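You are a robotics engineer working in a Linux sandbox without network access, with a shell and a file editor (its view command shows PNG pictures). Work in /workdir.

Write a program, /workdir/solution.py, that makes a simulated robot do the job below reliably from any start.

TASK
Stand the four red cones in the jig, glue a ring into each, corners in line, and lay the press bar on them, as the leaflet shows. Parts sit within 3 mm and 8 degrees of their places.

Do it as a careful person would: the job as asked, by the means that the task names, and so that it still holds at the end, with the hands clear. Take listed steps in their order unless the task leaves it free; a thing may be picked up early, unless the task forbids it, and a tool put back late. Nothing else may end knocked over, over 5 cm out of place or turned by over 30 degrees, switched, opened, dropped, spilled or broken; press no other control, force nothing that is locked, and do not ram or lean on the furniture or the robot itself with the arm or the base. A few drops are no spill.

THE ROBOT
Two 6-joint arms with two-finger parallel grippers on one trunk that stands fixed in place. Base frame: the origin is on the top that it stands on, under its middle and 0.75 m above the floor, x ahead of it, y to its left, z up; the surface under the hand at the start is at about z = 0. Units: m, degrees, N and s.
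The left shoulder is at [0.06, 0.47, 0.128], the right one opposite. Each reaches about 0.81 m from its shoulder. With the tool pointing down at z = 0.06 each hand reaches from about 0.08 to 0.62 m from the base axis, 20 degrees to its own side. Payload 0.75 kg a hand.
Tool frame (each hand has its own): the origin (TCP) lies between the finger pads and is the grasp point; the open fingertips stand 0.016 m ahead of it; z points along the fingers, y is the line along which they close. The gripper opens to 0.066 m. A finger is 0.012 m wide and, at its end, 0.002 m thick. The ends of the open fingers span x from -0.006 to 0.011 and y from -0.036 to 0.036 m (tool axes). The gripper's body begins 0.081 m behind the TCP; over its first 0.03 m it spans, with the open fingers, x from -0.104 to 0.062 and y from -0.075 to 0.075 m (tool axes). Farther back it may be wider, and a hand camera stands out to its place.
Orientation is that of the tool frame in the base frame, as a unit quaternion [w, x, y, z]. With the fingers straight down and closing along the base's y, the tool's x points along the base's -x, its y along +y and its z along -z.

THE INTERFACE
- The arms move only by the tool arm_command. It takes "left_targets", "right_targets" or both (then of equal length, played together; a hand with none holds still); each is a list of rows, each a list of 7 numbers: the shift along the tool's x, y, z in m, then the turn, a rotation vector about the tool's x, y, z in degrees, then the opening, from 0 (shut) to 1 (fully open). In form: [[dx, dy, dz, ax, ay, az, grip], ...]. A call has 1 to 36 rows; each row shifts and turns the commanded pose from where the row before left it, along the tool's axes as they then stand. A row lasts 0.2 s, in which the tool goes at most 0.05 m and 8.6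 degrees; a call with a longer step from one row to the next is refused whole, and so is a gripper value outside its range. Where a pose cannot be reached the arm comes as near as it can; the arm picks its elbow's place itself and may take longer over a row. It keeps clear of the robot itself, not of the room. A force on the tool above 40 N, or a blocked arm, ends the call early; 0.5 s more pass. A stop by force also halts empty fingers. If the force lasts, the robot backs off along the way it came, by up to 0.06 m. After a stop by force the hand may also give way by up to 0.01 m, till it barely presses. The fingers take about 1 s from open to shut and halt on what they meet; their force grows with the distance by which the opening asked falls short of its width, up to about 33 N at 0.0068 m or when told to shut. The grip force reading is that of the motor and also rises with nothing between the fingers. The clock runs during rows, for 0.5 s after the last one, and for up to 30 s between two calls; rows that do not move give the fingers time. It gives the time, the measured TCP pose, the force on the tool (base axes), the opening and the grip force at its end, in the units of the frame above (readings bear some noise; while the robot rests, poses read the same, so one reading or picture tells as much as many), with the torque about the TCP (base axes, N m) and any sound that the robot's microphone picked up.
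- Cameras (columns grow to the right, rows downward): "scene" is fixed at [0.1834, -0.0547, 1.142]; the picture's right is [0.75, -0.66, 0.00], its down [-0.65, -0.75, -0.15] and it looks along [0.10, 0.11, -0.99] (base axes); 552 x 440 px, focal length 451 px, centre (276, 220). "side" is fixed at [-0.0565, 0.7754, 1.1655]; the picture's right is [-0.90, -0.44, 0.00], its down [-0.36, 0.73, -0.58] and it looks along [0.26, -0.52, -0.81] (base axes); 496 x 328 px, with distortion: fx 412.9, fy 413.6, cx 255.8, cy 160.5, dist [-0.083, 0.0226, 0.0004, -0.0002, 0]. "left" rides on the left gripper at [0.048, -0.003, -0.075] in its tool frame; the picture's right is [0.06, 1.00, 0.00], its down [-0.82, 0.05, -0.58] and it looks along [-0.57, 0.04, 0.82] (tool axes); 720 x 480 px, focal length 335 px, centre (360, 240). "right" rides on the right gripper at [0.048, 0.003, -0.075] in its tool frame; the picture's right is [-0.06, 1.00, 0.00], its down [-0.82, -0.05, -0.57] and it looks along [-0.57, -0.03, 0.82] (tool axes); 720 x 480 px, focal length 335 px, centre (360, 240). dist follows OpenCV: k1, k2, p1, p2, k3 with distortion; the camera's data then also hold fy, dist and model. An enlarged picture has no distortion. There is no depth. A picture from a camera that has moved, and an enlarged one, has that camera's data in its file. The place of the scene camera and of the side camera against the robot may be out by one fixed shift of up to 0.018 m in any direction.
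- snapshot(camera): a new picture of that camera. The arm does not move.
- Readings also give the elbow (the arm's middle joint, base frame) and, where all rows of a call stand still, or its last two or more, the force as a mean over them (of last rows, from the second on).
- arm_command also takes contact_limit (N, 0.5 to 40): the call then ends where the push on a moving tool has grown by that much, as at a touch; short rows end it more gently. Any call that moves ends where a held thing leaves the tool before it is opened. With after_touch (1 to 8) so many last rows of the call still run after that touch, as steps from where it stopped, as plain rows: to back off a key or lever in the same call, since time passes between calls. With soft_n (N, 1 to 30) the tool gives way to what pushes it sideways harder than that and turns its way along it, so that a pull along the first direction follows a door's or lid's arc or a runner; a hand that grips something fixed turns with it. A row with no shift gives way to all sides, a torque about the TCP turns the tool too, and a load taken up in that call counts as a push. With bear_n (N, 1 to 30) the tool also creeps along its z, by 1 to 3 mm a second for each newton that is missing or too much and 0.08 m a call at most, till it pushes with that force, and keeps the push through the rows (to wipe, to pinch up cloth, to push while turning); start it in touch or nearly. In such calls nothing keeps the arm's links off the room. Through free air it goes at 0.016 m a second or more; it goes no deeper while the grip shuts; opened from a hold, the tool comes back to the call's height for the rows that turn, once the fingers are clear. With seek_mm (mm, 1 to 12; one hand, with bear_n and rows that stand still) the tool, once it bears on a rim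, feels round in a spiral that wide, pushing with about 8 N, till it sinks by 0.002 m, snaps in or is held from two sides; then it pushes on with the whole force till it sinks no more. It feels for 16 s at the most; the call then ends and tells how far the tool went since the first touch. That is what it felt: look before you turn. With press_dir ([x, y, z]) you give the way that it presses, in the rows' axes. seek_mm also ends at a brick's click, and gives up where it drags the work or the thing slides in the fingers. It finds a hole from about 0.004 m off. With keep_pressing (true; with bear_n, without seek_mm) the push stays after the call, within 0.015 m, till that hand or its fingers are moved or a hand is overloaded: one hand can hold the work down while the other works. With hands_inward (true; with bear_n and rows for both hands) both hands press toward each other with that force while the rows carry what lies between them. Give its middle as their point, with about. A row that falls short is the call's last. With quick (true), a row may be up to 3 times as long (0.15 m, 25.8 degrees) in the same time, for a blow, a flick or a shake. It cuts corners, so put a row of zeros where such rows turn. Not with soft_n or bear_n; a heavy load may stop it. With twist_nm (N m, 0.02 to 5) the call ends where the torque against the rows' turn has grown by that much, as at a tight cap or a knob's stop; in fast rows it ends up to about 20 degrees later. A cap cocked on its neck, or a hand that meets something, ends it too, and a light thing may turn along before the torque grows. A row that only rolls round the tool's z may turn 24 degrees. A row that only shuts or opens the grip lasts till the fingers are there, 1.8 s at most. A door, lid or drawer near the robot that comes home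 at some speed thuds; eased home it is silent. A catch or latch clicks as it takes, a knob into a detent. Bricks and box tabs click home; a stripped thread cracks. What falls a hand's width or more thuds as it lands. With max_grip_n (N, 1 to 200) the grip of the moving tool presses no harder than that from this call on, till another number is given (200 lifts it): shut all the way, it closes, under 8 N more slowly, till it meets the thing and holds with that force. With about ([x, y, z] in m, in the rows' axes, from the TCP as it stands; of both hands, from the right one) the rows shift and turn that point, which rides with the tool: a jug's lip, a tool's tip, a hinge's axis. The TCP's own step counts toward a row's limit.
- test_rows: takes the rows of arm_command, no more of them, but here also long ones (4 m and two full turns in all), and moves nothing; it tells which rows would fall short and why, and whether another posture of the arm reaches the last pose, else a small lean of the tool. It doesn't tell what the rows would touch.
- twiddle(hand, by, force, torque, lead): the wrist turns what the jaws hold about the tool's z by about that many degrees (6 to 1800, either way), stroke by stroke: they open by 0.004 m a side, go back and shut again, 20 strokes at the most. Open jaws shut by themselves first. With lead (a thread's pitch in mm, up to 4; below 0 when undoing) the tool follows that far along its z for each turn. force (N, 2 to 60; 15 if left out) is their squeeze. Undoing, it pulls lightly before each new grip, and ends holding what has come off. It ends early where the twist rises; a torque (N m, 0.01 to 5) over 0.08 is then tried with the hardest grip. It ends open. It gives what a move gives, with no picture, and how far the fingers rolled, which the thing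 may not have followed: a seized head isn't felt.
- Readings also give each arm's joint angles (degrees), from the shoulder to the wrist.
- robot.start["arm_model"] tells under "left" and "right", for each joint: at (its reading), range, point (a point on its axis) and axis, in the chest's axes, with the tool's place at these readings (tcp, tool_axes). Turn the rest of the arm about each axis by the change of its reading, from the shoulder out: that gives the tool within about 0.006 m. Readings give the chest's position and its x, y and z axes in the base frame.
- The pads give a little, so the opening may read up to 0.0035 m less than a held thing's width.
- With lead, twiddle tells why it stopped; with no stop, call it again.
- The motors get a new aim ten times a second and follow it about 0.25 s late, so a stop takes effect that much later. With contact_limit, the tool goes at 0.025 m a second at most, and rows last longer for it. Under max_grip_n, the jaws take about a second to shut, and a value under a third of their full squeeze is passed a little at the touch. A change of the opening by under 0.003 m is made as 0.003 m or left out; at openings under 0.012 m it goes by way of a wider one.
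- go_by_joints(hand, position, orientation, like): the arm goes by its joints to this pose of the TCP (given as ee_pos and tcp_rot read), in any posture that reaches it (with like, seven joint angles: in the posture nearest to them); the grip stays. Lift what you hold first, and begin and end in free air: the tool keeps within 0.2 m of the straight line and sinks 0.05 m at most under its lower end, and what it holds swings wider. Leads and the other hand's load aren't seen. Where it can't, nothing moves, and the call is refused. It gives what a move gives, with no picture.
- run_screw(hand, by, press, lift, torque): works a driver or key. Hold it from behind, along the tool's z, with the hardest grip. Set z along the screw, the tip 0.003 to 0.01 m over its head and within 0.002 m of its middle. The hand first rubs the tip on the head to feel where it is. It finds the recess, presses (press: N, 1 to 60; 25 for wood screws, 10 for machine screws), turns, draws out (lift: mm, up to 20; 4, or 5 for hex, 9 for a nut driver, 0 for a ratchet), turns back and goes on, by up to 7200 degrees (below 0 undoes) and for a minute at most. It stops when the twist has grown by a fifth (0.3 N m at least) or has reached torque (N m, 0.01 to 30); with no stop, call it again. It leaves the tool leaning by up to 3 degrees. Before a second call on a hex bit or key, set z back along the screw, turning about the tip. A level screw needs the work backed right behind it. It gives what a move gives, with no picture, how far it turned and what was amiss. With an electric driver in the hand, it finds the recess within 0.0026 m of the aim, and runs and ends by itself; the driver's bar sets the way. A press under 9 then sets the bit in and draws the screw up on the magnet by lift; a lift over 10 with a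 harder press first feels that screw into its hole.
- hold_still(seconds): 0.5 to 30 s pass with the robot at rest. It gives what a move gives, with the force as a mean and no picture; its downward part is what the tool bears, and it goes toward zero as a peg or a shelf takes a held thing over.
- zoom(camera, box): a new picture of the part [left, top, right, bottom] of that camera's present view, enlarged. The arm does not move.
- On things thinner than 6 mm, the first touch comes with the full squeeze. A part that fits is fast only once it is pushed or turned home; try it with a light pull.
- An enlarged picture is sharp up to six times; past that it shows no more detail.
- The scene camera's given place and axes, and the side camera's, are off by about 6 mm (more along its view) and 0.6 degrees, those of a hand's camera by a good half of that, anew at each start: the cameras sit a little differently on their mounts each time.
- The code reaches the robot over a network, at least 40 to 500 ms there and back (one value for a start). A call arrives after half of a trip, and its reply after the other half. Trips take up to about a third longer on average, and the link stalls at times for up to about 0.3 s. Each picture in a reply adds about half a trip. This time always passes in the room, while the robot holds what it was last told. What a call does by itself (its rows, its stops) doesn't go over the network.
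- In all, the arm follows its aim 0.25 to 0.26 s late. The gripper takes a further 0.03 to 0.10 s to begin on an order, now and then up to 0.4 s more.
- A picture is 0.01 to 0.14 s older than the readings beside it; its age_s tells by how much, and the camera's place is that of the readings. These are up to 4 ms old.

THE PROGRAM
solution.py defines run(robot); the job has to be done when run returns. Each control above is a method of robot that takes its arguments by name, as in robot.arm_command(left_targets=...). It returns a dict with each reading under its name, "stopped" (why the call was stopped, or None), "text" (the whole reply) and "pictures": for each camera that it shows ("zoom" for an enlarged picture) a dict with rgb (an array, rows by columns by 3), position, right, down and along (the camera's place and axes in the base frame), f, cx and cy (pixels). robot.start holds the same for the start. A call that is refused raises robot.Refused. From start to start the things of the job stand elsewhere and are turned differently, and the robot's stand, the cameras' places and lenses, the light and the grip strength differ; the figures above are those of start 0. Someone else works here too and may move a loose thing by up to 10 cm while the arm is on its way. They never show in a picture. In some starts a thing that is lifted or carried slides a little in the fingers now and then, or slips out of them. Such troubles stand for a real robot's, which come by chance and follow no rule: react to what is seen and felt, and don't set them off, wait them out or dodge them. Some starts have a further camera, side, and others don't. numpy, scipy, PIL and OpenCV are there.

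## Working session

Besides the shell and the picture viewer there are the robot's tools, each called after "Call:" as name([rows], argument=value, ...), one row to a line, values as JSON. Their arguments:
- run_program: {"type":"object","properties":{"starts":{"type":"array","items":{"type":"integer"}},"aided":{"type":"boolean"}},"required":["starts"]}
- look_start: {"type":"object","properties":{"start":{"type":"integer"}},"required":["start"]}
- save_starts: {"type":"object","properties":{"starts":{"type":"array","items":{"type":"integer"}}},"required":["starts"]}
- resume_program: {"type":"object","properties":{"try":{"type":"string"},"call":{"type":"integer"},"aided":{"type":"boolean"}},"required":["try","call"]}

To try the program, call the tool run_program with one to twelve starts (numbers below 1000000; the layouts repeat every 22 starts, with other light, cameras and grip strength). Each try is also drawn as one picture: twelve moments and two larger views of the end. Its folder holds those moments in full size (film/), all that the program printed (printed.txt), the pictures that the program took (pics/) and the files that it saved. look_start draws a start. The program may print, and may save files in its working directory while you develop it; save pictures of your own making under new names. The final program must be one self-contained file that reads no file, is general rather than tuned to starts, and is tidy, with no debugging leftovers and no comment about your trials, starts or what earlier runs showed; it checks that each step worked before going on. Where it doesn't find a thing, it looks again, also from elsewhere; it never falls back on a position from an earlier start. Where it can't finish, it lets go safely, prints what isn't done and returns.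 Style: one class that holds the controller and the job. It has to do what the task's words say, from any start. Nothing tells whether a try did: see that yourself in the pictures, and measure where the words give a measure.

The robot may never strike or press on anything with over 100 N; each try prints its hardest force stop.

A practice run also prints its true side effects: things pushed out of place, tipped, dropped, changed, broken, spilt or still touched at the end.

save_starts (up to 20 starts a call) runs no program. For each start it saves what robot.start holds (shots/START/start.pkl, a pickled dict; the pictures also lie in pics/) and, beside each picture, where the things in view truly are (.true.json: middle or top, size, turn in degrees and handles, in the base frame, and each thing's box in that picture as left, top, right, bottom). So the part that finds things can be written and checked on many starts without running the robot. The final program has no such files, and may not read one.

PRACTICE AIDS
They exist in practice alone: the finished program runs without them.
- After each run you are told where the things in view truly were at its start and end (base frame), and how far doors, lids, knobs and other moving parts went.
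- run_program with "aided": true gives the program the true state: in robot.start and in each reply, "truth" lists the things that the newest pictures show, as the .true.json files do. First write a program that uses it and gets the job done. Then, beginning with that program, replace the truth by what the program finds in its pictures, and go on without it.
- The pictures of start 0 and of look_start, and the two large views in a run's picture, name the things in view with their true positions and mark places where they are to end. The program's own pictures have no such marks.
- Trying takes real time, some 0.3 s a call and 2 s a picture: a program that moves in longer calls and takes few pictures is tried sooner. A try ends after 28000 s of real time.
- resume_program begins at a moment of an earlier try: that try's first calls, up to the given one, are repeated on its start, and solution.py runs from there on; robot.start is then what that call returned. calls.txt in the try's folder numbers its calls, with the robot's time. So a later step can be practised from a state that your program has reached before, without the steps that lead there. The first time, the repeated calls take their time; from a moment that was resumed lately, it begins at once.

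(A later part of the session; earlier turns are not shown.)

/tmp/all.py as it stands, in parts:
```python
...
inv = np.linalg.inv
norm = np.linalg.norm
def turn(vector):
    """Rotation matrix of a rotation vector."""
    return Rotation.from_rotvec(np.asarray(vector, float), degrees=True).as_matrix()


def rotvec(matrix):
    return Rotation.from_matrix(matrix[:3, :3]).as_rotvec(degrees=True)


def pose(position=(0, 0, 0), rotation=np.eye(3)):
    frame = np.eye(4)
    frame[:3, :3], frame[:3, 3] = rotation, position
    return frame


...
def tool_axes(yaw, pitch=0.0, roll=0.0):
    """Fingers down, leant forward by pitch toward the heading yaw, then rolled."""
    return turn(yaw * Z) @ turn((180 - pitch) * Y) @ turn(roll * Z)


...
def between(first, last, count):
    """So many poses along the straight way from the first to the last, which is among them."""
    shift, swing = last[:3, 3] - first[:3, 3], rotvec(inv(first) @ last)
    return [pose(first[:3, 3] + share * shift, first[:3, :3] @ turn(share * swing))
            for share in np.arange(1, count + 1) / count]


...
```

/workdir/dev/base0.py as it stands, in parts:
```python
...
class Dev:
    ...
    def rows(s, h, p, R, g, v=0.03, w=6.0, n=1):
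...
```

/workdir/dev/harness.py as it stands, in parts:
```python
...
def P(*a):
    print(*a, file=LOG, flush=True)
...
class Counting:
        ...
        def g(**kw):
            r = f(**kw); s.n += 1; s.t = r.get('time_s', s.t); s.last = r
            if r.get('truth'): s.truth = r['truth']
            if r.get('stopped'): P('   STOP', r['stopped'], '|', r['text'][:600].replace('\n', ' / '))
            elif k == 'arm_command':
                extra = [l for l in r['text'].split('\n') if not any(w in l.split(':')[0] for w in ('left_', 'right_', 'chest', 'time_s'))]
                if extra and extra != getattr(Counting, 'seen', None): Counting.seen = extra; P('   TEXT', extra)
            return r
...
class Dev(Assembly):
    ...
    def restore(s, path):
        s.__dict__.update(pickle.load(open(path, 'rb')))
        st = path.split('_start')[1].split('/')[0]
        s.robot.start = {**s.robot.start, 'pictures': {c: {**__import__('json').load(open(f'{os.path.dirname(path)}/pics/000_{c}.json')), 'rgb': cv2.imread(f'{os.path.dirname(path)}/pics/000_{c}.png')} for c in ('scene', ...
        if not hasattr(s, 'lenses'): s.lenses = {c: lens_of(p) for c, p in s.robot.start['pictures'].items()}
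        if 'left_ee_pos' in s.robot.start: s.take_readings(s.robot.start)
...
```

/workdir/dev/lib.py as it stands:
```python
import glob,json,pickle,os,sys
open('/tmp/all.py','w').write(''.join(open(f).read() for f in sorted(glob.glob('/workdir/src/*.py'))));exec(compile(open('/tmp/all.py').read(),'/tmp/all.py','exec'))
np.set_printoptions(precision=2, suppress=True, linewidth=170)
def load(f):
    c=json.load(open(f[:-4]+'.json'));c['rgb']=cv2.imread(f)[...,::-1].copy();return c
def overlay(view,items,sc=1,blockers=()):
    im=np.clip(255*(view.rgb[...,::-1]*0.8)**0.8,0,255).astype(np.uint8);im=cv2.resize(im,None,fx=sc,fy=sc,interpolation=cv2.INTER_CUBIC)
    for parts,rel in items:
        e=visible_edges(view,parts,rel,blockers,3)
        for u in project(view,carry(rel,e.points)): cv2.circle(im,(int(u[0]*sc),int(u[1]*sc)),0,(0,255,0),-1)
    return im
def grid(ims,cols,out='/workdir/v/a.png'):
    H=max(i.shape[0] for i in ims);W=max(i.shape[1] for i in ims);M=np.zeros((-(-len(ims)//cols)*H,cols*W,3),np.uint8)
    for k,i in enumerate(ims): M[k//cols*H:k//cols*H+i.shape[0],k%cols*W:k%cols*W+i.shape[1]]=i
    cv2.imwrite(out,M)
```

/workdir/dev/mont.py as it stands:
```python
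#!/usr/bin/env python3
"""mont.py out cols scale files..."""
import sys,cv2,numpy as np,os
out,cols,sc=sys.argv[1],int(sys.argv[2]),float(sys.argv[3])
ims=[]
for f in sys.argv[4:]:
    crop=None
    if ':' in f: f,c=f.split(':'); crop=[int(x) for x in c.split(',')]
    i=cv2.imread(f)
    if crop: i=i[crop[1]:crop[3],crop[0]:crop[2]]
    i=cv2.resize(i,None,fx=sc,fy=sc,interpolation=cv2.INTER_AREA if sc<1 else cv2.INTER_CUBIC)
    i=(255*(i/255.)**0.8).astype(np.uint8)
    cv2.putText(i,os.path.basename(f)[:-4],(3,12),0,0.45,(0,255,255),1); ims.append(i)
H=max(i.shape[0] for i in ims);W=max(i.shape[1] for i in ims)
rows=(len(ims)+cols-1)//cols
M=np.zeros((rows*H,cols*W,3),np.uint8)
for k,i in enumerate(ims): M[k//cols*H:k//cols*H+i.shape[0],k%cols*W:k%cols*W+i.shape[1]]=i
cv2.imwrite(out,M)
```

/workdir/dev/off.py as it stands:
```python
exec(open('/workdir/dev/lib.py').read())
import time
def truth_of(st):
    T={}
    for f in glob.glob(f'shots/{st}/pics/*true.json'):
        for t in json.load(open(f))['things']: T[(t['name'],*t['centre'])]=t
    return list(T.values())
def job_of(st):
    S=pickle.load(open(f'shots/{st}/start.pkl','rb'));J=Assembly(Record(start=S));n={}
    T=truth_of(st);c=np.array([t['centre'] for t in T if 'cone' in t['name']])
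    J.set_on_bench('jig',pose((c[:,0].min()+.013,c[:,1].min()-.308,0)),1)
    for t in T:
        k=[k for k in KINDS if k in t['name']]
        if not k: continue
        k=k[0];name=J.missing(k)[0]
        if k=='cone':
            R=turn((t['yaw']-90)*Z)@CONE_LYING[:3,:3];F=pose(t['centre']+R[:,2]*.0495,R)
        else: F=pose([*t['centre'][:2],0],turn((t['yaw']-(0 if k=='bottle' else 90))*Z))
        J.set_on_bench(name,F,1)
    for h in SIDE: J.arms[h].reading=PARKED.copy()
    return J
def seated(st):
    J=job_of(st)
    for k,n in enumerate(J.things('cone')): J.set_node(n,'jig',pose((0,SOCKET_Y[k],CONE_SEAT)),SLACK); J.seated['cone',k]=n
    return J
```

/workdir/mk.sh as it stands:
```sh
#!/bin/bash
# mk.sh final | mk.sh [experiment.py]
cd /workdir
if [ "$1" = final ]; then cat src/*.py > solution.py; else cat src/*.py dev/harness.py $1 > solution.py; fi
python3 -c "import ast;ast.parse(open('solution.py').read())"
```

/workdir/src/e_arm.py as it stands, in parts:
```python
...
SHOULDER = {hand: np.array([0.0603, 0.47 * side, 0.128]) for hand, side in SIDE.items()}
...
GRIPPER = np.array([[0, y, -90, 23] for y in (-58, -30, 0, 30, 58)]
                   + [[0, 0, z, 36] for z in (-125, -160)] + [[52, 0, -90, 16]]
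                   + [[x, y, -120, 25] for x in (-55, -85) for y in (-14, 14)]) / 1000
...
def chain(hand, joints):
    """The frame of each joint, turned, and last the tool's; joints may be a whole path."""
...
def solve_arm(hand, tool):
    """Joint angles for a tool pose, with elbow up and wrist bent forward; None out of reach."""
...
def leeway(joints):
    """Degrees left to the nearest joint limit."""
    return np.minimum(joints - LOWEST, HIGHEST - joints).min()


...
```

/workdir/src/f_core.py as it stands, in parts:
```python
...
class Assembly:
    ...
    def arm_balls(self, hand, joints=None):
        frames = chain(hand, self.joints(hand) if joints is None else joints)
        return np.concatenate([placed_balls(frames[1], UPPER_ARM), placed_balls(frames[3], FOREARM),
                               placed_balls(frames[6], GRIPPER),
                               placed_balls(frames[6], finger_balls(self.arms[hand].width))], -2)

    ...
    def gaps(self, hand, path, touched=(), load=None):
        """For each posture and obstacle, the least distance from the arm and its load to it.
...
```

Call:
resume_program(try="018_start4", call=239, aided=true)

```text
start 4: the program ran to its end; ended at 532 s after 52 calls; force stops 0; side effects: none; picture: runs/019_start4/film.png
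truly, at the start (base frame, m): red cone middle [0.27, 0.284, 0.018], turned 95.0 degrees; cream ring middle [0.13, -0.001, 0.008], turned -94.0 degrees; red cone middle [0.27, 0.396, 0.018], turned 86.0 degrees; cream ring middle [0.151, -0.349, 0.008], turned 12.0 degrees; red cone middle [0.4, 0.286, 0.018], turned 84.0 degrees; cream ring middle [0.25, -0.361, 0.008], turned 41.0 degrees; red cone middle [0.4, 0.394, 0.018], turned 93.0 degrees; cream ring middle [0.337, -0.492, 0.008], turned 22.0 degrees; press bar middle [0.412, -0.024, 0.024], turned -96.0 degrees; gel glue bottle middle [0.447, -0.332, 0.054], turned -122.0 degrees
truly, at the end (base frame, m): red cone middle [0.283, 0.12, 0.067], turned 90.0 degrees; cream ring middle [0.283, 0.12, 0.109], turned -90.0 degrees; red cone middle [0.283, 0.02, 0.067], turned 90.0 degrees; cream ring middle [0.151, -0.349, 0.008], turned 12.0 degrees; red cone middle [0.283, -0.08, 0.067], turned -30.0 degrees; cream ring middle [0.25, -0.361, 0.008], turned 41.0 degrees; red cone middle [0.283, -0.18, 0.067], turned 30.0 degrees; cream ring middle [0.337, -0.492, 0.008], turned 22.0 degrees; press bar middle [0.412, -0.024, 0.024], turned -96.0 degrees; gel glue bottle middle [0.451, -0.326, 0.054], turned -133.0 degrees
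^^^^^^^^^^^^^^^^^^^^^^^^^^^^^^^^^^^^^^^^^^^^^^^^^^^^^^^^^
              (0.052, 0.061), 12)
              ^^^^^^^^^^^^^^^^^^^
  File "solution.py", line 1506, in f
    try: r = getattr(Assembly, _n)(s, *a, **k)
             ~~~~~~~~~~~~~~~~~~~~~^^^^^^^^^^^^
  File "solution.py", line 1238, in pick
    raise RuntimeError(f"the fingers missed the {name}")
RuntimeError: the fingers missed the ring 3
```

```bash
cd /workdir && cut -c1-190 runs/019_start4/log.txt | grep -v -e creep -e TEXT | head -90; python3 dev/mont.py v/a.png 4 0.65 $(ls runs/019_start4/o*.jpg | head -16)
```

```text
[0 437s] == seat_ring [3]
[0 437s] == pick ['right', 'ring 2', 12]
[0 437s]  route 53 gap 31 cpu 0.0
[1 443s] r q [ 81.   4. 118.   2.  29.  -6.] dq [ 81.   25.5  35.6   2.5 -83.4  -5.4] e [ 0.05  0.89 -0.33 -1.97  0.75  1.04] flip [ 1  1  1  1 -1 -1] mm [ 2.6 -1.5 -6.1] w 65.9
[2 443s]  fit right jig sh 0.84 n 70 odd 1 d [-0.4 -0.2 -0.3  1.5 -2.1 -0.3] local   
[2 443s]  fit right ring 2 sh 0.88 n 68 odd 0 d [ 0.   0.   0.2 -0.  -0.   0.6] local  truth err [-5.09 -2.83  0.04] yaw -94.0 tilt 0 
[3 446s] r q [ 81.  11. 117.   4.  23.  -7.] dq [ 0.   6.7 -1.7  2.4 -6.  -1.5] e [ 0.01 -0.07  0.62 -0.23 -0.14  0.08] flip [ 0  0 -1  0  0  0] mm [-0.3 -3.4 -2.9] w 65.9
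[4 447s] r q [ 81.  11. 117.   4.  23.  -7.] dq [-0.   0.1 -0.6  0.3  0.1 -0.1] e [ 0.02  0.07  0.06 -0.45 -0.03  0.56] flip [0 0 0 0 1 0] mm [ 0.4 -0.5 -0.9] w 65.9
[5 447s]  fit right ring 2 sh 0.77 n 75 odd 1 d [ 0.  -0.   0.1 -0.1 -0.6 -0. ] local  truth err [-5.02 -2.86  0.04] yaw -94.0 tilt 0 
[6 450s] r q [ 81.  16. 115.   6.  19.  -9.] dq [ 0.   5.6 -2.1  1.4 -3.7 -1.6] e [-0.02 -0.15  0.26  0.57 -0.43 -0.54] flip [ 0  0  0  0 -1  0] mm [-0.3 -0.   0.5] w 65.9
[7 450s]  fit right ring 2 sh 0.73 n 88 odd 0 d [ 0.  -0.1  0.2 -0.3 -0.3 -0.1] local  truth err [-5.01 -2.89  0.04] yaw -94.0 tilt 0 
[8 454s] grip right 0 {'max_grip_n': 12} 0.0571 10.0
[9 456s] r q [ 81.  13. 113.   5.  24.  -8.] dq [ 0.  -3.6 -1.7 -1.2  5.3  1.3] e [-0.09  0.11  0.11  0.51 -0.11 -0.47] flip [ 0 -1  0 -1  1  1] mm [-0.1 -0.5 -1.3] w 57.1
[10 456s]  fit right ring 2 sh 0.63 n 67 odd 1 d [ 0.6 -1.4  0.2  0.   0.9 -0.1] local [  38.9 -146.9  -10.3   14.3   -0.6   26.7] truth err [-3.76 -3.24 -0.38] yaw -94.0 tilt 0 
[10 456s]  route 62 gap 24 cpu 0.1
[11 463s] r q [ 66.  40.  45.  13.  69. -26.] dq [-15.2  26.7 -68.2   6.7  45.2 -17. ] e [ 0.03  0.58 -0.11  0.83 -0.21 -0.84] flip [ 0  0  1  1 -1 -1] mm [-2.1  2.4 -4.7] w 57.1
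[12 463s]  fit right cone 1 sh 1.00 n 47 odd 1 d [ 0.  -0.1 -0.2  0.8  1.5 -1.4] local [ -0.    0.    0.1   0.1 150.1 116.4] truth err [-3.82 -3.2   0.1 ] yaw 90.0 tilt 0 
[12 463s]  fit right ring 2 sh 0.60 n 64 odd 0 d [ 0.1 -0.  -0.4  0.  -0.  -0. ] local [  39.4 -146.8  -10.3   14.3   -0.6   26.7] truth err [-3.27 -5.    2.17] yaw -89.0 tilt 1 
[13 466s] r q [ 66.  40.  49.  13.  65. -27.] dq [ 0.  -0.5  4.9 -0.3 -4.6 -0.6] e [-0.01  0.2  -0.63  0.47  0.57 -0.53] flip [ 0  0  0 -1  0  0] mm [-1.4  0.8  1.6] w 57.1
[14 467s] r q [ 66.  40.  50.  12.  64. -26.] dq [ 0.  -0.2  0.7 -0.5 -0.6  0.5] e [ 0.03 -0.01  0.39 -0.05 -0.42  0.02] flip [0 0 0 0 0 1] mm [-0.   0.1 -2. ] w 57.1
[15 468s] r q [ 66.  40.  49.  12.  65. -26.] dq [-0.   0.  -0.4  0.   0.4 -0. ] e [ 0.08 -0.05 -0.82 -0.61  0.65  0.7 ] flip [ 0  0 -1  0  1  0] mm [ 0.9 -0.1  4.7] w 57.1
[16 470s] r q [ 66.  40.  50.  12.  64. -26.] dq [-0.1  0.   0.8  0.6 -0.7 -0.7] e [ 0.03  0.15  0.46 -0.13 -0.49  0.09] flip [-1  0  1  1 -1 -1] mm [ 0.3  0.1 -4.1] w 57.1
[17 471s] r q [ 66.  39.  50.  12.  65. -27.] dq [-0.  -0.2 -0.4  0.1  0.5 -0.1] e [-0.03 -0.21  0.    0.1   0.35 -0.51] flip [ 0  0 -1  0  1  0] mm [-0.5 -1.   1.8] w 57.1
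[17 471s]  AT ring 2 [-0.43 -1.02  5.76] rot [-0.13 -0.05 60.49] miss 2.4 F [-1.3, -2.4, -3.3]
[18 471s]  fit right cone 1 sh 0.83 n 78 odd 0 d [ 0.1  0.1  0.  -0.3  0.  -0.4] local [  0.    0.    0.1   0.1 150.1 116.4] truth err [-3.83 -3.19  0.1 ] yaw 90.0 tilt 0 
[18 471s]  fit right ring 2 sh 0.67 n 72 odd 0 d [-0.  -0.3  0.1 -0.1  0.  -0. ] local [  39.3 -147.1  -10.4   14.4   -0.5   26.7] truth err [-4.3  -5.58  0.85] yaw -89.0 tilt 2 
[19 474s] r q [ 66.  40.  52.  13.  62. -27.] dq [ 0.   0.4  2.2  0.2 -2.5  0. ] e [-0.17 -0.28 -0.12  0.3  -0.2  -0.21] flip [ 0  1  1  0 -1  0] mm [1.3 0.6 4.3] w 57.1
[20 476s] r q [ 66.  40.  52.  12.  63. -27.] dq [ 0.2  0.3  0.1 -0.3  0.2  0.2] e [-0.03 -0.1   0.22 -0.23  0.16  0.14] flip [ 1  0  0 -1  1  1] mm [ 0.4 -1.5 -0.8] w 57.1
[21 477s] r q [ 66.  40.  52.  12.  62. -26.] dq [ 0.   0.1 -0.2  0.2 -0.2 -0.1] e [ 0.07 -0.13  0.28 -0.24 -0.05  0.38] flip [ 0  0 -1  1 -1 -1] mm [-0.3 -0.8 -0.5] w 57.1
[21 477s]  AT ring 2 [ -0.3   -0.84 -10.05] rot [-0.17  0.1  59.73] miss 1.2 F [-3.3, -10.9, -1.9]
[22 477s]  fit right cone 1 sh 0.88 n 119 odd 1 d [-0.   0.  -0.1  0.   0.3  0.6] local [  0.    0.    0.1   0.1 150.1 116.4] truth err [-3.83 -3.16  0.11] yaw 90.0 tilt 0 
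[22 477s]  fit right ring 2 sh 0.69 n 74 odd 0 d [-0.  -0.   0.1 -0.1  0.   0.1] local [  39.1 -147.2  -10.4   14.5   -0.5   26.6] truth err [-3.38 -5.63  1.14] yaw -90.0 tilt 2 
[23 480s] grip right 0.066 {} 0.0659 0.1
[24 483s] r q [ 65.  34.  54.  13.  67. -27.] dq [-1.2 -6.6  2.4  0.1  4.4 -0.3] e [ 0.1   0.51  0.13  0.11 -0.05 -0.05] flip [-1 -1  1  0  1  0] mm [-1.1  0.7 -6. ] w 65.9
[25 483s]  fit right cone 1 sh 0.92 n 126 odd 4 d [-0.1  0.  -0.   0.3  0.1 -1.3] local [  0.    0.1   0.1   0.1 150.2 116.4] truth err [-3.84 -3.11  0.08] yaw 90.0 tilt 0 
[25 483s]  fit right ring 2 sh 0.81 n 73 odd 1 d [ 0.3 -0.1 -0.  -1.5 -1.1 -1.2] local [  0.3   0.1  59.9  -0.2 146.8 105. ] truth err [-4.17 -6.59  4.19] yaw -90.0 tilt 0 
[25 483s] CHECKPOINT 025_seat_ring call 25
   offsets {'left': array([ 0.59, -0.11, -0.34, -2.26,  1.22, -4.18]), 'right': array([-0.23, -0.38,  0.45, -0.5 ,  2.01, -2.81])}
[25 483s]  route 40 gap 41 cpu 0.0
[26 489s] r q [ -1. -24.  81.   1. 112.  -1.] dq [-65.  -55.6  27.6 -12.8  45.4  26.9] e [-0.56 -1.52 -0.72  0.92 -0.33 -0.56] flip [ 0  0  0 -1  0  1] mm [-5.1  0.8  9.9] w 65.9
TRUTH [([0.283, 0.12, 0.109], -90.0, 0), ([0.151, -0.349, 0.008], 12.0, 0), ([0.25, -0.361, 0.008], 41.0, 0), ([0.337, -0.492, 0.008], 22.0, 0)]
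[28 489s]  fit scene cone 1 sh 0.99 n 78 odd 1 d [-0.   0.   0.   0.1 -0.  -0.1] local [  0.    0.1   0.1   0.1 150.1 116.4] truth err [-3.79 -3.13  0.04] yaw 90.0 tilt 0 
[28 489s]  MISS scene camera ring 2
[28 489s] == seat_ring [2]
[28 489s] == pick ['right', 'ring 3', 12]
[28 489s]  route 85 gap 48 cpu 0.0
[29 498s] r q [  41.  -24.  141.    7.   77. -151.] dq [  41.7   -0.5   59.1    6.8  -34.9 -151.7] e [ 0.12 -0.51  0.54 -0.57 -0.21  0.92] flip [ 1  0  0  1 -1 -1] mm [-0.6 -2.7 -1.1] w 65.9
[30 498s]  fit right ring 3 sh 0.79 n 67 odd 1 d [ 0.1 -0.1  0.1  1.4 -0.   0.5] local  truth err [-6.96 -1.3   0.01] yaw 12.0 tilt 0 
[31 502s] r q [  43.  -19.  146.    8.   67. -152.] dq [ 1.4  4.1  5.8  1.4 -9.8 -1.1] e [ 0.28  1.03 -0.28 -0.37 -0.02  0.47] flip [0 1 0 0 0 0] mm [ 0.6 -0.1 -1.9] w 65.9
[32 503s] r q [  43.  -21.  147.    9.   67. -153.] dq [-0.3 -1.   0.3  0.4  0.  -0.5] e [-0.08 -0.62  0.11  0.03 -0.08 -0.58] flip [-1 -1  0  0  0  0] mm [0.3 0.1 1.2] w 65.9
[33 503s]  fit right ring 3 sh 0.74 n 77 odd 0 d [0.1 0.  0.  0.2 0.3 0.2] local  truth err [-6.98 -1.28  0.02] yaw 12.0 tilt 0 
[34 506s] r q [  42.  -20.  148.    9.   65. -153.] dq [ 1.4  4.8  4.2  1.1 -8.4  0.2] e [-1.69 -3.65 -3.33 -0.8   7.08 -0.67] flip [1 1 0 0 0 1] mm [ 6.8 -0.2 25.2] w 65.9
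[35 507s] r q [  43.  -20.  148.    9.   65. -153.] dq [ 1.7  3.6  3.3  0.8 -7.1  0.7] e [-1.58 -3.61 -3.32 -0.87  7.08 -0.52] flip [0 0 0 0 0 0] mm [ 6.7 -0.3 25.1] w 65.9
[36 508s] r q [  42.  -20.  148.    9.   65. -153.] dq [ 1.6  3.6  3.3  0.9 -7.1  0.5] e [-1.65 -3.57 -3.31 -0.81  7.13 -0.63] flip [0 0 0 0 0 0] mm [ 6.5 -0.4 25. ] w 65.9
[37 509s] r q [  42.  -20.  148.    9.   65. -154.] dq [ 1.7  3.6  3.3  0.8 -7.1  0.6] e [-1.64 -3.58 -3.28 -0.82  7.11 -0.73] flip [0 0 0 0 0 0] mm [ 6.4 -0.5 24.9] w 65.9
[38 510s] r q [  43.  -20.  148.    9.   65. -154.] dq [ 1.6  3.6  3.3  0.8 -7.1  0.7] e [-1.6  -3.62 -3.22 -0.81  7.09 -0.7 ] flip [0 0 0 0 0 0] mm [ 6.1 -0.6 24.8] w 65.9
[39 510s]  fit right ring 3 sh 0.71 n 79 odd 0 d [ 0.1  0.  -0.  -0.  -0.1  0.1] local  truth err [-6.94 -1.29  0.02] yaw 12.0 tilt 0 
[40 513s] r q [  43.  -20.  148.    9.   65. -153.] dq [ 1.5  3.6  3.2  0.9 -7.   0.6] e [-1.37 -3.63 -3.16 -0.94  7.04 -0.44] flip [0 0 0 0 0 0] mm [ 5.7 -0.7 24.5] w 65.9
[41 514s] r q [  43.  -20.  148.    9.   65. -153.] dq [ 1.4  3.6  3.2  0.9 -7.   0.4] e [-1.37 -3.64 -3.12 -0.94  7.02 -0.44] flip [0 0 0 0 0 0] mm [ 5.6 -0.8 24.4] w 65.9
[42 516s] r q [  43.  -20.  148.    9.   65. -153.] dq [ 1.4  3.6  3.1  0.9 -7.   0.4] e [-1.37 -3.66 -3.09 -0.94  7.   -0.45] flip [0 0 0 0 0 0] mm [ 5.5 -0.9 24.3] w 65.9
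[43 517s] r q [  43.  -20.  148.    9.   65. -153.] dq [ 1.4  3.7  3.1  0.9 -7.   0.4] e [-1.35 -3.61 -3.13 -0.93  6.99 -0.43] flip [0 0 0 0 0 0] mm [ 5.6 -0.7 24.3] w 65.9
[44 518s] r q [  43.  -20.  148.    9.   65. -153.] dq [ 1.3  3.6  3.1  0.9 -7.   0.4] e [-1.35 -3.62 -3.09 -0.93  6.97 -0.43] flip [0 0 0 0 0 0] mm [ 5.5 -0.8 24.2] w 65.9
[45 518s]  fit right ring 3 sh 0.68 n 76 odd 0 d [ 0.   0.  -0.   0.1 -0.1  0. ] local  truth err [-6.92 -1.29  0.02] yaw 12.0 tilt 0 
[46 521s] r q [  43.  -20.  148.    9.   65. -153.] dq [ 1.3  3.6  3.1  0.9 -7.   0.4] e [-1.29 -3.66 -3.01 -0.93  6.91 -0.37] flip [0 0 0 0 0 0] mm [ 5.2 -0.9 24. ] w 65.9
[47 522s] r q [  43.  -20.  148.    9.   65. -153.] dq [ 1.3  3.7  3.   0.9 -6.9  0.4] e [-1.36 -3.58 -3.06 -0.87  6.98 -0.47] flip [0 0 0 0 0 0] mm [ 5.2 -0.9 24. ] w 65.9
[48 523s] r q [  43.  -20.  148.    9.   65. -153.] dq [ 1.4  3.6  3.1  0.9 -7.   0.5] e [-1.27 -3.54 -3.06 -0.96  7.   -0.34] flip [0 0 0 0 0 0] mm [ 5.1 -1.  23.9] w 65.9
[49 524s] r q [  43.  -20.  148.    9.   65. -153.] dq [ 1.3  3.5  3.1  1.  -7.   0.3] e [-1.25 -3.56 -3.05 -0.95  7.   -0.32] flip [0 0 0 0 0 0] mm [ 5.  -1.  23.9] w 65.9
[50 525s] r q [  43.  -20.  148.    9.   65. -153.] dq [ 1.2  3.6  3.1  1.  -7.   0.3] e [-1.25 -3.54 -3.04 -0.95  6.97 -0.33] flip [0 0 0 0 0 0] mm [ 5.  -1.  23.8] w 65.9
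[51 525s]  fit right ring 3 sh 0.68 n 76 odd 0 d [ 0.  0. -0.  0. -0. -0.] local  truth err [-6.91 -1.29  0.02] yaw 12.0 tilt 0 
[52 532s] grip right 0 {'max_grip_n': 12} 0.0002 0.1
[52 532s] !! TROUBLE in pick the fingers missed the ring 3
[52 532s] !! TROUBLE in seat_ring the fingers missed the ring 3
Traceback (most recent call last):
  File "solution.py", line 1514, in run
    try: main(job)
         ~~~~^^^^^
  File "solution.py", line 1526, in main
    job.seat_ring(s)
    ~~~~~~~~~~~~~^^^
  File "solution.py", line 1506, in f
    try: r = getattr(Assembly, _n)(s, *a, **k)
             ~~~~~~~~~~~~~~~~~~~~~^^^^^^^^^^^^
  File "solution.py", line 1389, in seat_ring
    self.pick("right", name, ring_grasps(), lambda grasp: self.ring_goal(name, socket, grasp)[1],
    ~~~~~~~~~^^^^^^^^^^^^^^^^^^^^^^^^^^^^^^^^^^^^^^^^^^^^^^^^^^^^^^^^^^^^^^^^^^^^^^^^^^^^^^^^^^^^
  File "solution.py", line 1506, in f
    try: r = getattr(Assembly, _n)(s, *a, **k)
             ~~~~~~~~~~~~~~~~~~~~~^^^^^^^^^^^^
```

View /workdir/v/a.png

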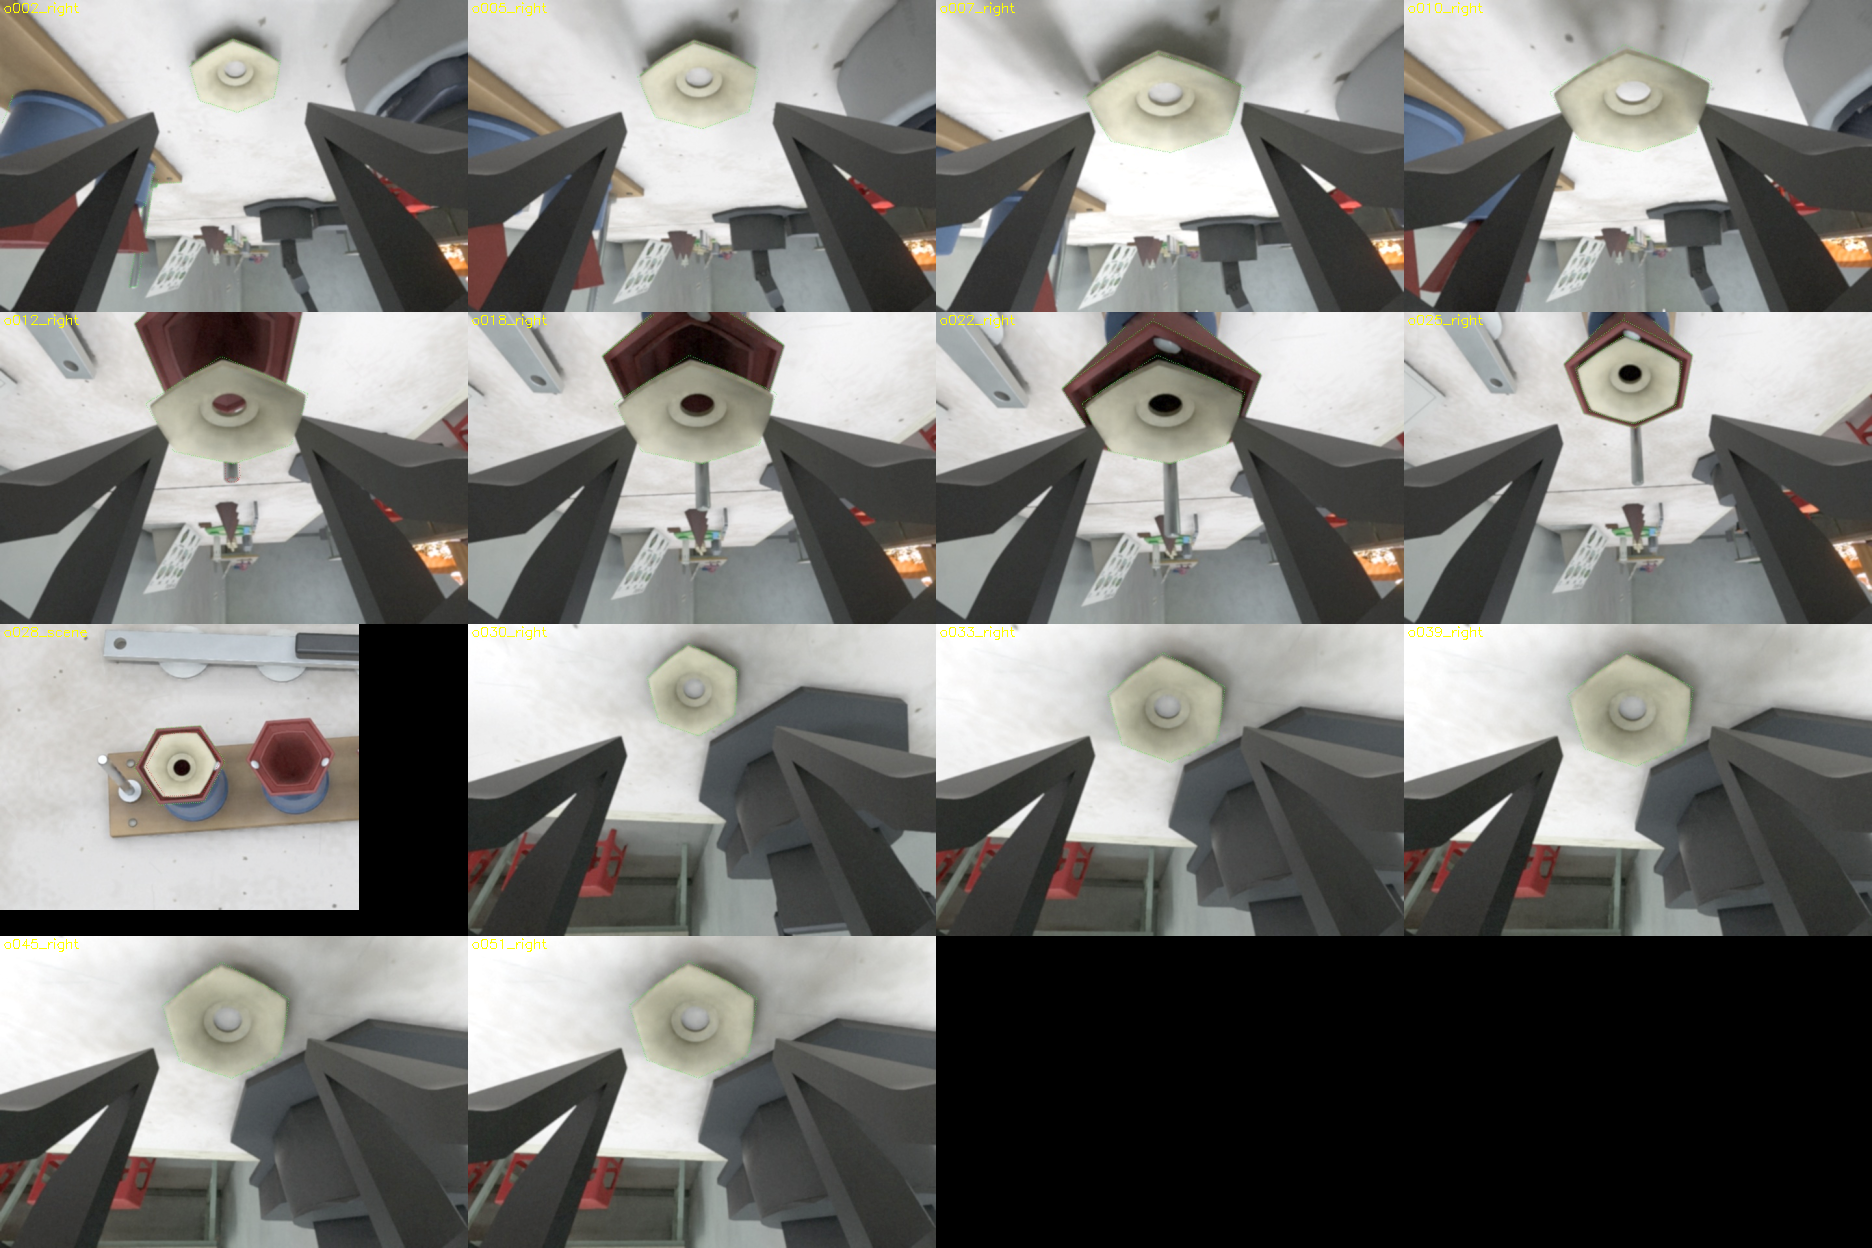

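```bash
cd /workdir && grep TEXT runs/019_start4/log.txt | cut -c1-500 | head -5; cut -c1-200 runs/018_start4/log.txt | grep -v -e creep | sed -n '/return_bottle/,$p'; python3 - <<'EOF'
import pickle
S=pickle.load(open('shots/4/start.pkl','rb'))
for j in S['arm_model']['right']['joints'] if isinstance(S['arm_model']['right'],dict) and 'joints' in S['arm_model']['right'] else [S['arm_model']['right']]: print(j)
EOF
python3 dev/mont.py v/a.png 3 0.7 $(ls runs/018_start4/o*right.jpg | tail -3) runs/019_start4/film/{08,09,11}*
```

```text
   TEXT ["right joints allow a turn about the tool's z of: [180.0, -170.0]"]
   TEXT ["right joints allow a turn about the tool's z of: [190.0, -150.0]"]
   TEXT ["right joints allow a turn about the tool's z of: [200.0, -150.0]"]
   TEXT ["right joints allow a turn about the tool's z of: [190.0, -150.0]"]
   TEXT ["right joints allow a turn about the tool's z of: [200.0, -150.0]"]
[105 409s] == return_bottle []
[105 409s]  route 65 gap 39 cpu 0.0
   TEXT ["right joints allow a turn about the tool's z of: [280.0, -70.0]"]
[106 418s] r q [   7.   -0.  135.   85.   27. -109.] dq [   6.6   23.2   53.4   86.3  -85.  -110.9] e [-0.16 -0.04 -0.31 -1.3  -0.2   1.39] flip [ 1  1  1  0 -1 -1] mm [ 1.1 -1.8  0.5] w 20.6
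[107 418s]  fit right bar sh 0.76 n 131 odd 0 d [ 0.1  0.1  0.1 -1.8  0.5  1.1] local  truth err [-4.74 -4.21  0.  ] yaw -96.0 tilt 0 
[107 418s]  fit right bottle sh 0.77 n 150 odd 1 d [ 0.1  0.2 -0.1  0.4  0.   0.4] local [ -12.2 -129.2    5.1   38.5   -0.4   29.6] truth err [-7.48 -4.2   0.78] yaw -134.0 tilt 2 
   TEXT ["right joints allow a turn about the tool's z of: [300.0, -50.0]"]
[108 422s] r q [   7.    5.  137.  100.   28. -126.] dq [ -0.    4.7   2.2  14.2   1.1 -16.1] e [ 0.19  0.45 -0.05  0.78 -0.03 -1.03] flip [0 0 0 0 1 0] mm [ 0.4  1.  -2.1] w 20.6
   TEXT ["right joints allow a turn about the tool's z of: [290.0, -50.0]"]
[109 423s] r q [   6.    5.  137.   99.   28. -125.] dq [-0.2 -0.4  0.  -0.8 -0.   1. ] e [-0.48  0.18 -0.03 -0.57  0.28  0.65] flip [-1 -1  0 -1  0  1] mm [ 0.1 -2.3 -1.2] w 20.6
   TEXT ["right joints allow a turn about the tool's z of: [300.0, -50.0]"]
[110 424s] r q [   7.    4.  137.   99.   28. -125.] dq [ 0.5 -0.2  0.   0.6 -0.3 -0.7] e [ 0.15 -0.4  -0.02 -0.5  -0.25  0.6 ] flip [ 1  0  0  1 -1 -1] mm [-0.1  0.4  2. ] w 20.6
[110 424s]  AT bottle [ 164.12 -149.17    6.08] rot [-0.2   0.29 53.82] miss 2.2 F [5.6, 0.0, -2.8]
[111 424s]  fit right bottle sh 0.77 n 152 odd 0 d [-0.   0.  -0.1  0.2 -0.1  0.1] local [ -12.1 -129.2    5.    38.3   -0.4   29.7] truth err [-8.03 -3.9   0.4 ] yaw -134.0 tilt 1 
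   TEXT ["right joints allow a turn about the tool's z of: [300.0, -40.0]"]
[112 427s] r q [   7.    6.  138.  106.   28. -132.] dq [-0.2  2.8  0.6  5.6  1.  -6.6] e [ 0.38 -0.55  0.39  1.05 -0.48 -0.72] flip [-1  1  0  0  1  0] mm [-0.9  0.6  1.9] w 20.6
[112 427s]  AT bottle [ 162.99 -148.94   -7.01] rot [-0.34  0.06 53.54] miss 2.6 F [0.0, 0.1, 3.2]
[113 429s] grip right 0.066 {} 0.0659 0.1
   TEXT ["right joints allow a turn about the tool's z of: [290.0, -60.0]"]
[114 432s] r q [   1.   -5.  142.   88.   32. -117.] dq [ -6.1 -11.5   4.8 -17.1   3.   14.3] e [-0.07  0.1  -0.71 -1.41  0.05  1.63] flip [ 0 -1  0 -1  0  1] mm [ 2.4 -0.4  1.6] w 65.9
[115 432s]  fit right bottle sh 0.82 n 114 odd 0 d [ 0.  -0.4 -1.2 -0.2 -0.3 -0.5] local  truth err [-7.13 -3.35  0.8 ] yaw -134.0 tilt 0 
[115 432s] CHECKPOINT 115_return_bottle call 115
   offsets {'left': array([ 0.57, -0.1 , -0.35, -2.27,  1.23, -4.18]), 'right': array([-0.26, -0.34,  0.49, -0.52,  2.03, -2.75])}
[115 432s]  route 66 gap 34 cpu 0.1
   TEXT ["right joints allow a turn about the tool's z of: [170.0, -170.0]"]
[116 438s] r q [  0. -22.  83.   2. 112.  -1.] dq [ -0.5 -17.1 -59.9 -87.8  80.3 117.4] e [ 0.06 -0.48  0.91  1.73 -0.15 -1.49] flip [ 0  0 -1  0  0  0] mm [-2.4  5.8 -2.5] w 65.9
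[116 438s] CHECKPOINT glued call 116
   offsets {'left': array([ 0.57, -0.1 , -0.35, -2.27,  1.23, -4.18]), 'right': array([-0.26, -0.34,  0.49, -0.52,  2.03, -2.75])}
[116 438s] END cpu 16.311869393
{'at': [-0.03, -19.05, 0.0, 91.05, -0.06, 109.01, 0.19], 'range': [[-175.0, 175.0], [-104.0, 70.0], [0.0, 0.0], [2.0, 178.0], [-175.0, 175.0], [-105.0, 126.0], [-175.0, 175.0]], 'point': [[0.06, -0.47, -0.048], [0.06, -0.47, 0.0], [0.06, -0.47, 0.0], [0.0184, -0.47, 0.303], [0.2086, -0.4701, 0.3649], [0.3037, -0.4701, 0.3958], [0.3019, -0.4702, 0.291]], 'axis': [[0.0, 0.0, 1.0], [0.0005, 1.0, 0.0], [0.0, 0.0, 0.0], [0.0005, 1.0, 0.0], [0.9511, -0.0005, 0.309], [0.0008, 1.0, -0.0009], [-0.0176, -0.0009, -0.9998]], 'slides': [False, False, False, False, False, False, False], 'tcp': [0.3003, -0.4703, 0.196], 'tool_axes': [[-0.9998, 0.005, 0.0168], [0.005, 1.0, -0.001], [-0.0168, -0.0009, -0.9999]]}
```

View /workdir/v/a.png

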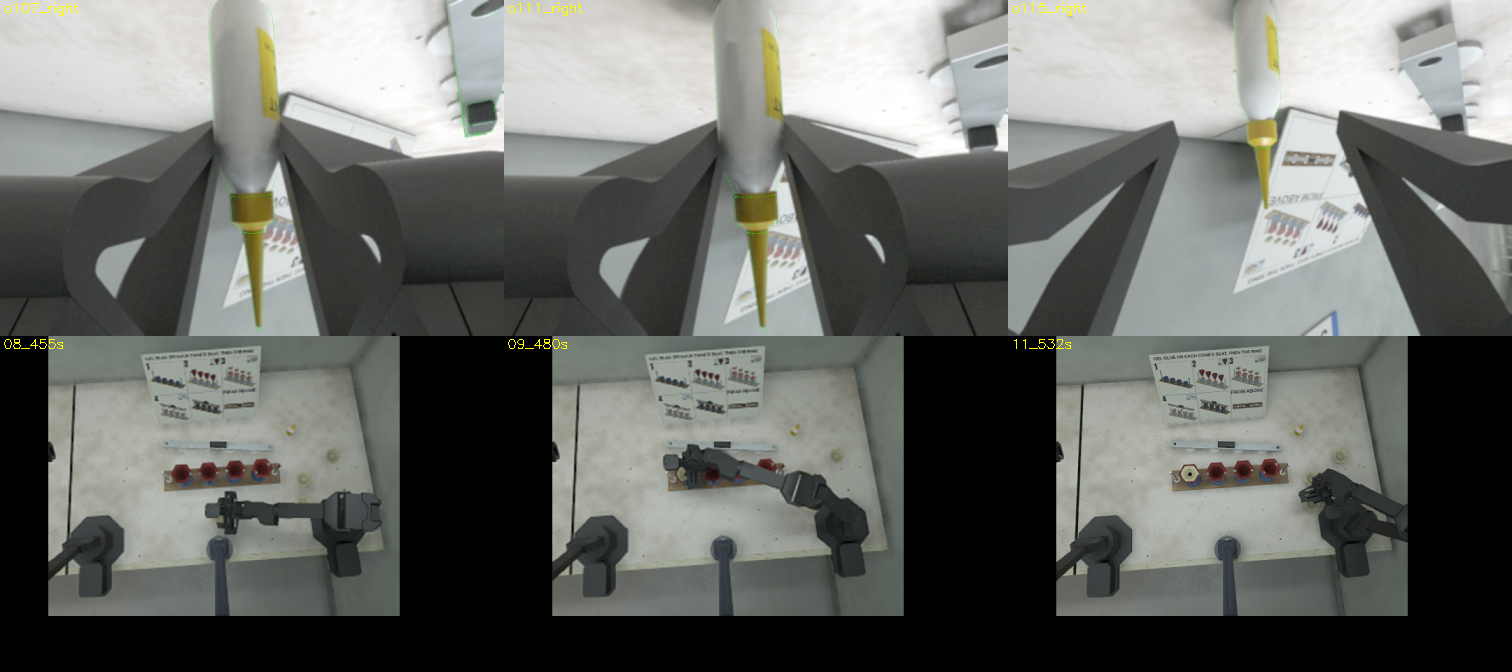

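```bash
cd /workdir && grep TEXT runs/019_start4/log.txt | grep -v "^   TEXT \[\"right joints allow[^]]*\]\"\]$" | cut -c1-600 | head -5; sed -n '/^\[33 /,/^\[36 /p' runs/019_start4/log.txt | cut -c1-500
```

```text
   TEXT ["right hand out of reach, approached as far as the arm can: row 2 (row 2: the arm would meet the robot's body; short by 0.007 m and 1.0 degrees)", "right joints allow a turn about the tool's z of: [0.0, -20.0]"]
   TEXT ["right hand out of reach, approached as far as the arm can: row 1 (row 1: the arm would meet the robot's body; short by 0.004 m and 0.0 degrees)", "right joints allow a turn about the tool's z of: [0.0, -20.0]"]
   TEXT ["right hand out of reach, approached as far as the arm can: row 2 (row 2: the arm would meet the robot's body; short by 0.008 m and 0.0 degrees)", "right joints allow a turn about the tool's z of: [0.0, -20.0]"]
   TEXT ["right hand out of reach, approached as far as the arm can: row 1 (row 1: the arm would meet the robot's body; short by 0.004 m and 0.0 degrees)", "right joints allow a turn about the tool's z of: [0.0, -20.0]"]
   TEXT ["right hand out of reach, approached as far as the arm can: row 2 (row 2: the arm would meet the robot's body; short by 0.007 m and 1.0 degrees)", "right joints allow a turn about the tool's z of: [0.0, -20.0]"]
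[33 503s]  creep [ 0.07  0.16 -0.02 -0.07  0.42  0.39]
[33 503s]  fit right ring 3 sh 0.74 n 77 odd 0 d [0.1 0.  0.  0.2 0.3 0.2] local  truth err [-6.98 -1.28  0.02] yaw 12.0 tilt 0 
   TEXT ["right hand out of reach, approached as far as the arm can: row 2 (row 2: the arm would meet the robot's body; short by 0.007 m and 1.0 degrees)", "right joints allow a turn about the tool's z of: [0.0, -20.0]"]
[34 506s] r q [  42.  -20.  148.    9.   65. -153.] dq [ 1.4  4.8  4.2  1.1 -8.4  0.2] e [-1.69 -3.65 -3.33 -0.8   7.08 -0.67] flip [1 1 0 0 0 1] mm [ 6.8 -0.2 25.2] w 65.9
   TEXT ["right hand out of reach, approached as far as the arm can: row 1 (row 1: the arm would meet the robot's body; short by 0.004 m and 0.0 degrees)", "right joints allow a turn about the tool's z of: [0.0, -20.0]"]
[35 507s] r q [  43.  -20.  148.    9.   65. -153.] dq [ 1.7  3.6  3.3  0.8 -7.1  0.7] e [-1.58 -3.61 -3.32 -0.87  7.08 -0.52] flip [0 0 0 0 0 0] mm [ 6.7 -0.3 25.1] w 65.9
   TEXT ["right hand out of reach, approached as far as the arm can: row 2 (row 2: the arm would meet the robot's body; short by 0.008 m and 0.0 degrees)", "right joints allow a turn about the tool's z of: [0.0, -20.0]"]
[36 508s] r q [  42.  -20.  148.    9.   65. -153.] dq [ 1.6  3.6  3.3  0.9 -7.1  0.5] e [-1.65 -3.57 -3.31 -0.81  7.13 -0.63] flip [0 0 0 0 0 0] mm [ 6.5 -0.4 25. ] w 65.9
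```

```bash
cd /workdir && cat > /tmp/t.py <<'EOF'
exec(open('/workdir/dev/off.py').read())
J=seated(4)
for q in ([42.5,-20,148,9,65,-153],[44.2,-16.4,151.3,9.8,58,-152.4],[-1,13,137,104,47,-145],[7,6,138,106,28,-132],[0.5,-5,142,88,32,-117]):
    q=np.array(q,float);b=J.arm_balls('right',q);g=b[11:11+len(GRIPPER)]
    r=norm(g[:,:2]-SHOULDER['right'][:2],axis=1)-g[:,3];k=r.argmin()
    d=norm(g[:,None,:3]-b[:5,:3],axis=2)-g[:,None,3]-b[:5,3]
    print(q,(J.gaps('right',q,['bench','ring 1','ring 2','ring 3','ring 4','bottle'])[0][:4]*1e3).round(),'r',r[k]*1e3,g[k]*1e3,'upper',d.min()*1e3)
EOF
python3 /tmp/t.py; python3 dev/mont.py v/a.png 2 2.2 runs/019_start4/film/11*:380,190,552,400 shots/4/pics/000_left.png:0,0,10,10 ; ls shots/4/pics shots/0/pics; python3 dev/mont.py v/a.png 2 2 runs/019_start4/film/11*:280,150,512,400 start0/pics/000_side.png
```

```text
[  42.5  -20.   148.     9.    65.  -153. ] [60. 60. 19. 60.] r 79.60480352639756 [ 102.02 -374.08  190.7    25.  ] upper 84.58343217949033
[  44.2  -16.4  151.3    9.8   58.  -152.4] [60. 60. 18. 60.] r 77.78697168173157 [  94.68 -373.13  165.85   25.  ] upper 87.6910131871711
[  -1.   13.  137.  104.   47. -145.] [60. 60. 60. 31.] r 260.96380577655765 [ 356.37 -446.92  127.02   36.  ] upper 216.71628699462113
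[   7.    6.  138.  106.   28. -132.] [60. 60. 60. 51.] r 256.7391614304212 [ 348.12 -416.56  151.98   36.  ] upper 218.00350717413332
[   0.5   -5.   142.    88.    32.  -117. ] [60. 60. 60. 60.] r 225.55585617614614 [ 320.81 -446.65  187.49   36.  ] upper 200.53177911726894
shots/0/pics:
000_left.json
000_left.png
000_left.true.json
000_right.json
000_right.png
000_right.true.json
000_scene.json
000_scene.png
000_scene.true.json
000_side.json
000_side.png
000_side.true.json

shots/4/pics:
000_left.json
000_left.png
000_left.true.json
000_right.json
000_right.png
000_right.true.json
000_scene.json
000_scene.png
000_scene.true.json
000_side.json
000_side.png
000_side.true.json[ WARN:0@0.007] global loadsave.cpp:275 findDecoder imread_('runs/019_start4/film/11*'): can't open/read file: check file path/integrity
Traceback (most recent call last):
  File "/workdir/dev/mont.py", line 10, in <module>
    if crop: i=i[crop[1]:crop[3],crop[0]:crop[2]]
               ~^^^^^^^^^^^^^^^^^^^^^^^^^^^^^^^^^
TypeError: 'NoneType' object is not subscriptable
[ WARN:0@0.008] global loadsave.cpp:275 findDecoder imread_('runs/019_start4/film/11*'): can't open/read file: check file path/integrity
Traceback (most recent call last):
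  File "/workdir/dev/mont.py", line 10, in <module>
    if crop: i=i[crop[1]:crop[3],crop[0]:crop[2]]
               ~^^^^^^^^^^^^^^^^^^^^^^^^^^^^^^^^^
TypeError: 'NoneType' object is not subscriptable
```

View /workdir/v/a.png

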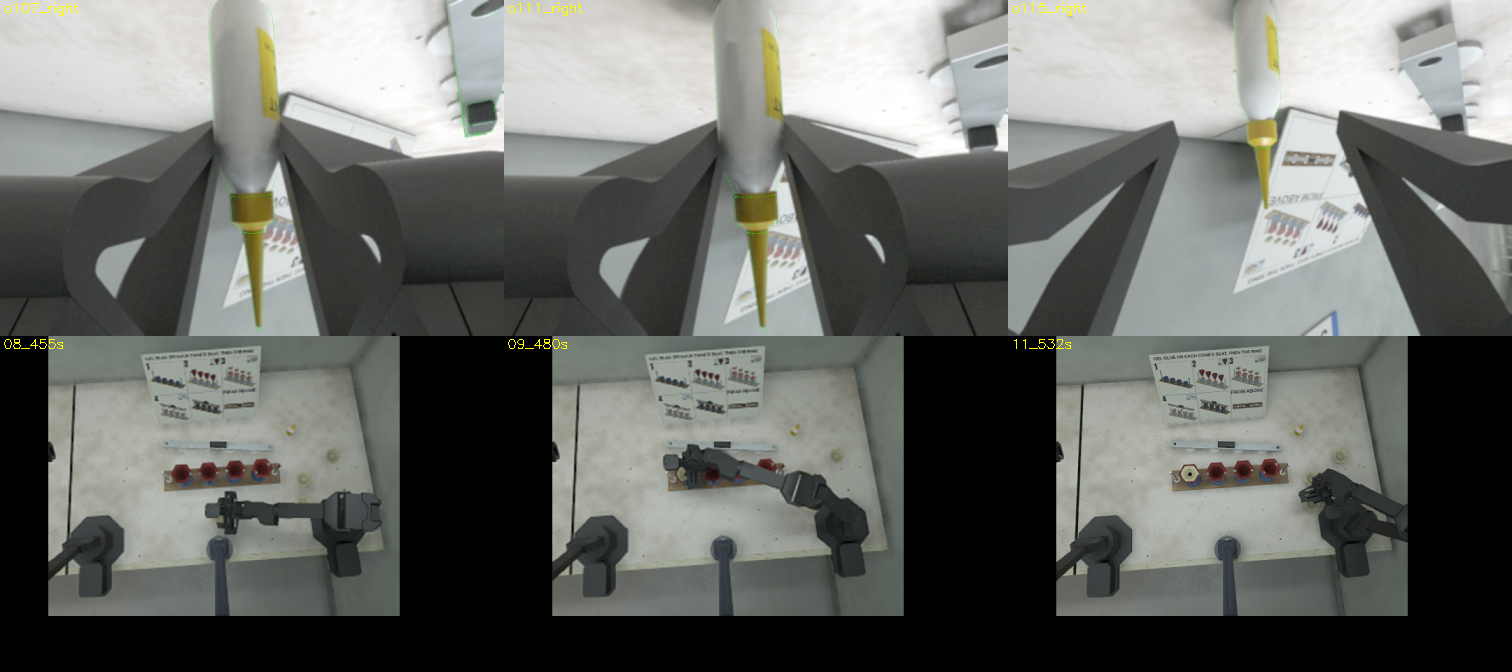

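```bash
cd /workdir && cat > dev/x6.py <<'EOF'
import re
def main(job):
    job.restore('/workdir/runs/018_start4/cp_glued.pkl')
    R = job.robot.robot; out = []
    rng = np.random.default_rng(1)
    for k in range(260):
        bearing = rng.uniform(-30, 115); yaw = bearing + rng.uniform(-160, 160); slant = rng.choice((-15, 0, 0, 15, 30)); z = rng.choice((.026, .026, .06))
        far = pose(SHOULDER['right'] * [1, 1, 0] + turn(bearing * Z) @ [.30, 0, z], tool_axes(yaw, slant))
        near = pose(SHOULDER['right'] * [1, 1, 0] + turn(bearing * Z) @ [.08, 0, z], far[:3, :3])
        q = solve_arm('right', far)
        if q is None or leeway(q) < 0: continue
        tools = list(chain('right', np.linspace(job.arms['right'].command, q, 9)[1:])[-1]) + between(far, near, 22)
        last = job.arms['right'].commanded_tool; rows = []
        for t in tools:
            d = inv(last) @ t; rows.append([*map(float, d[:3, 3]), *map(float, rotvec(d)), 1.]); last = t
        try: r = R.test_rows(right_targets=rows)
        except Exception as e: P('refused', e); continue
        if k < 3: P(r)
        out.append((tools, r['text']))
    pickle.dump(out, open('probe.pkl', 'wb'))
EOF
./mk.sh dev/x6.py
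```

```text
(no output)
```

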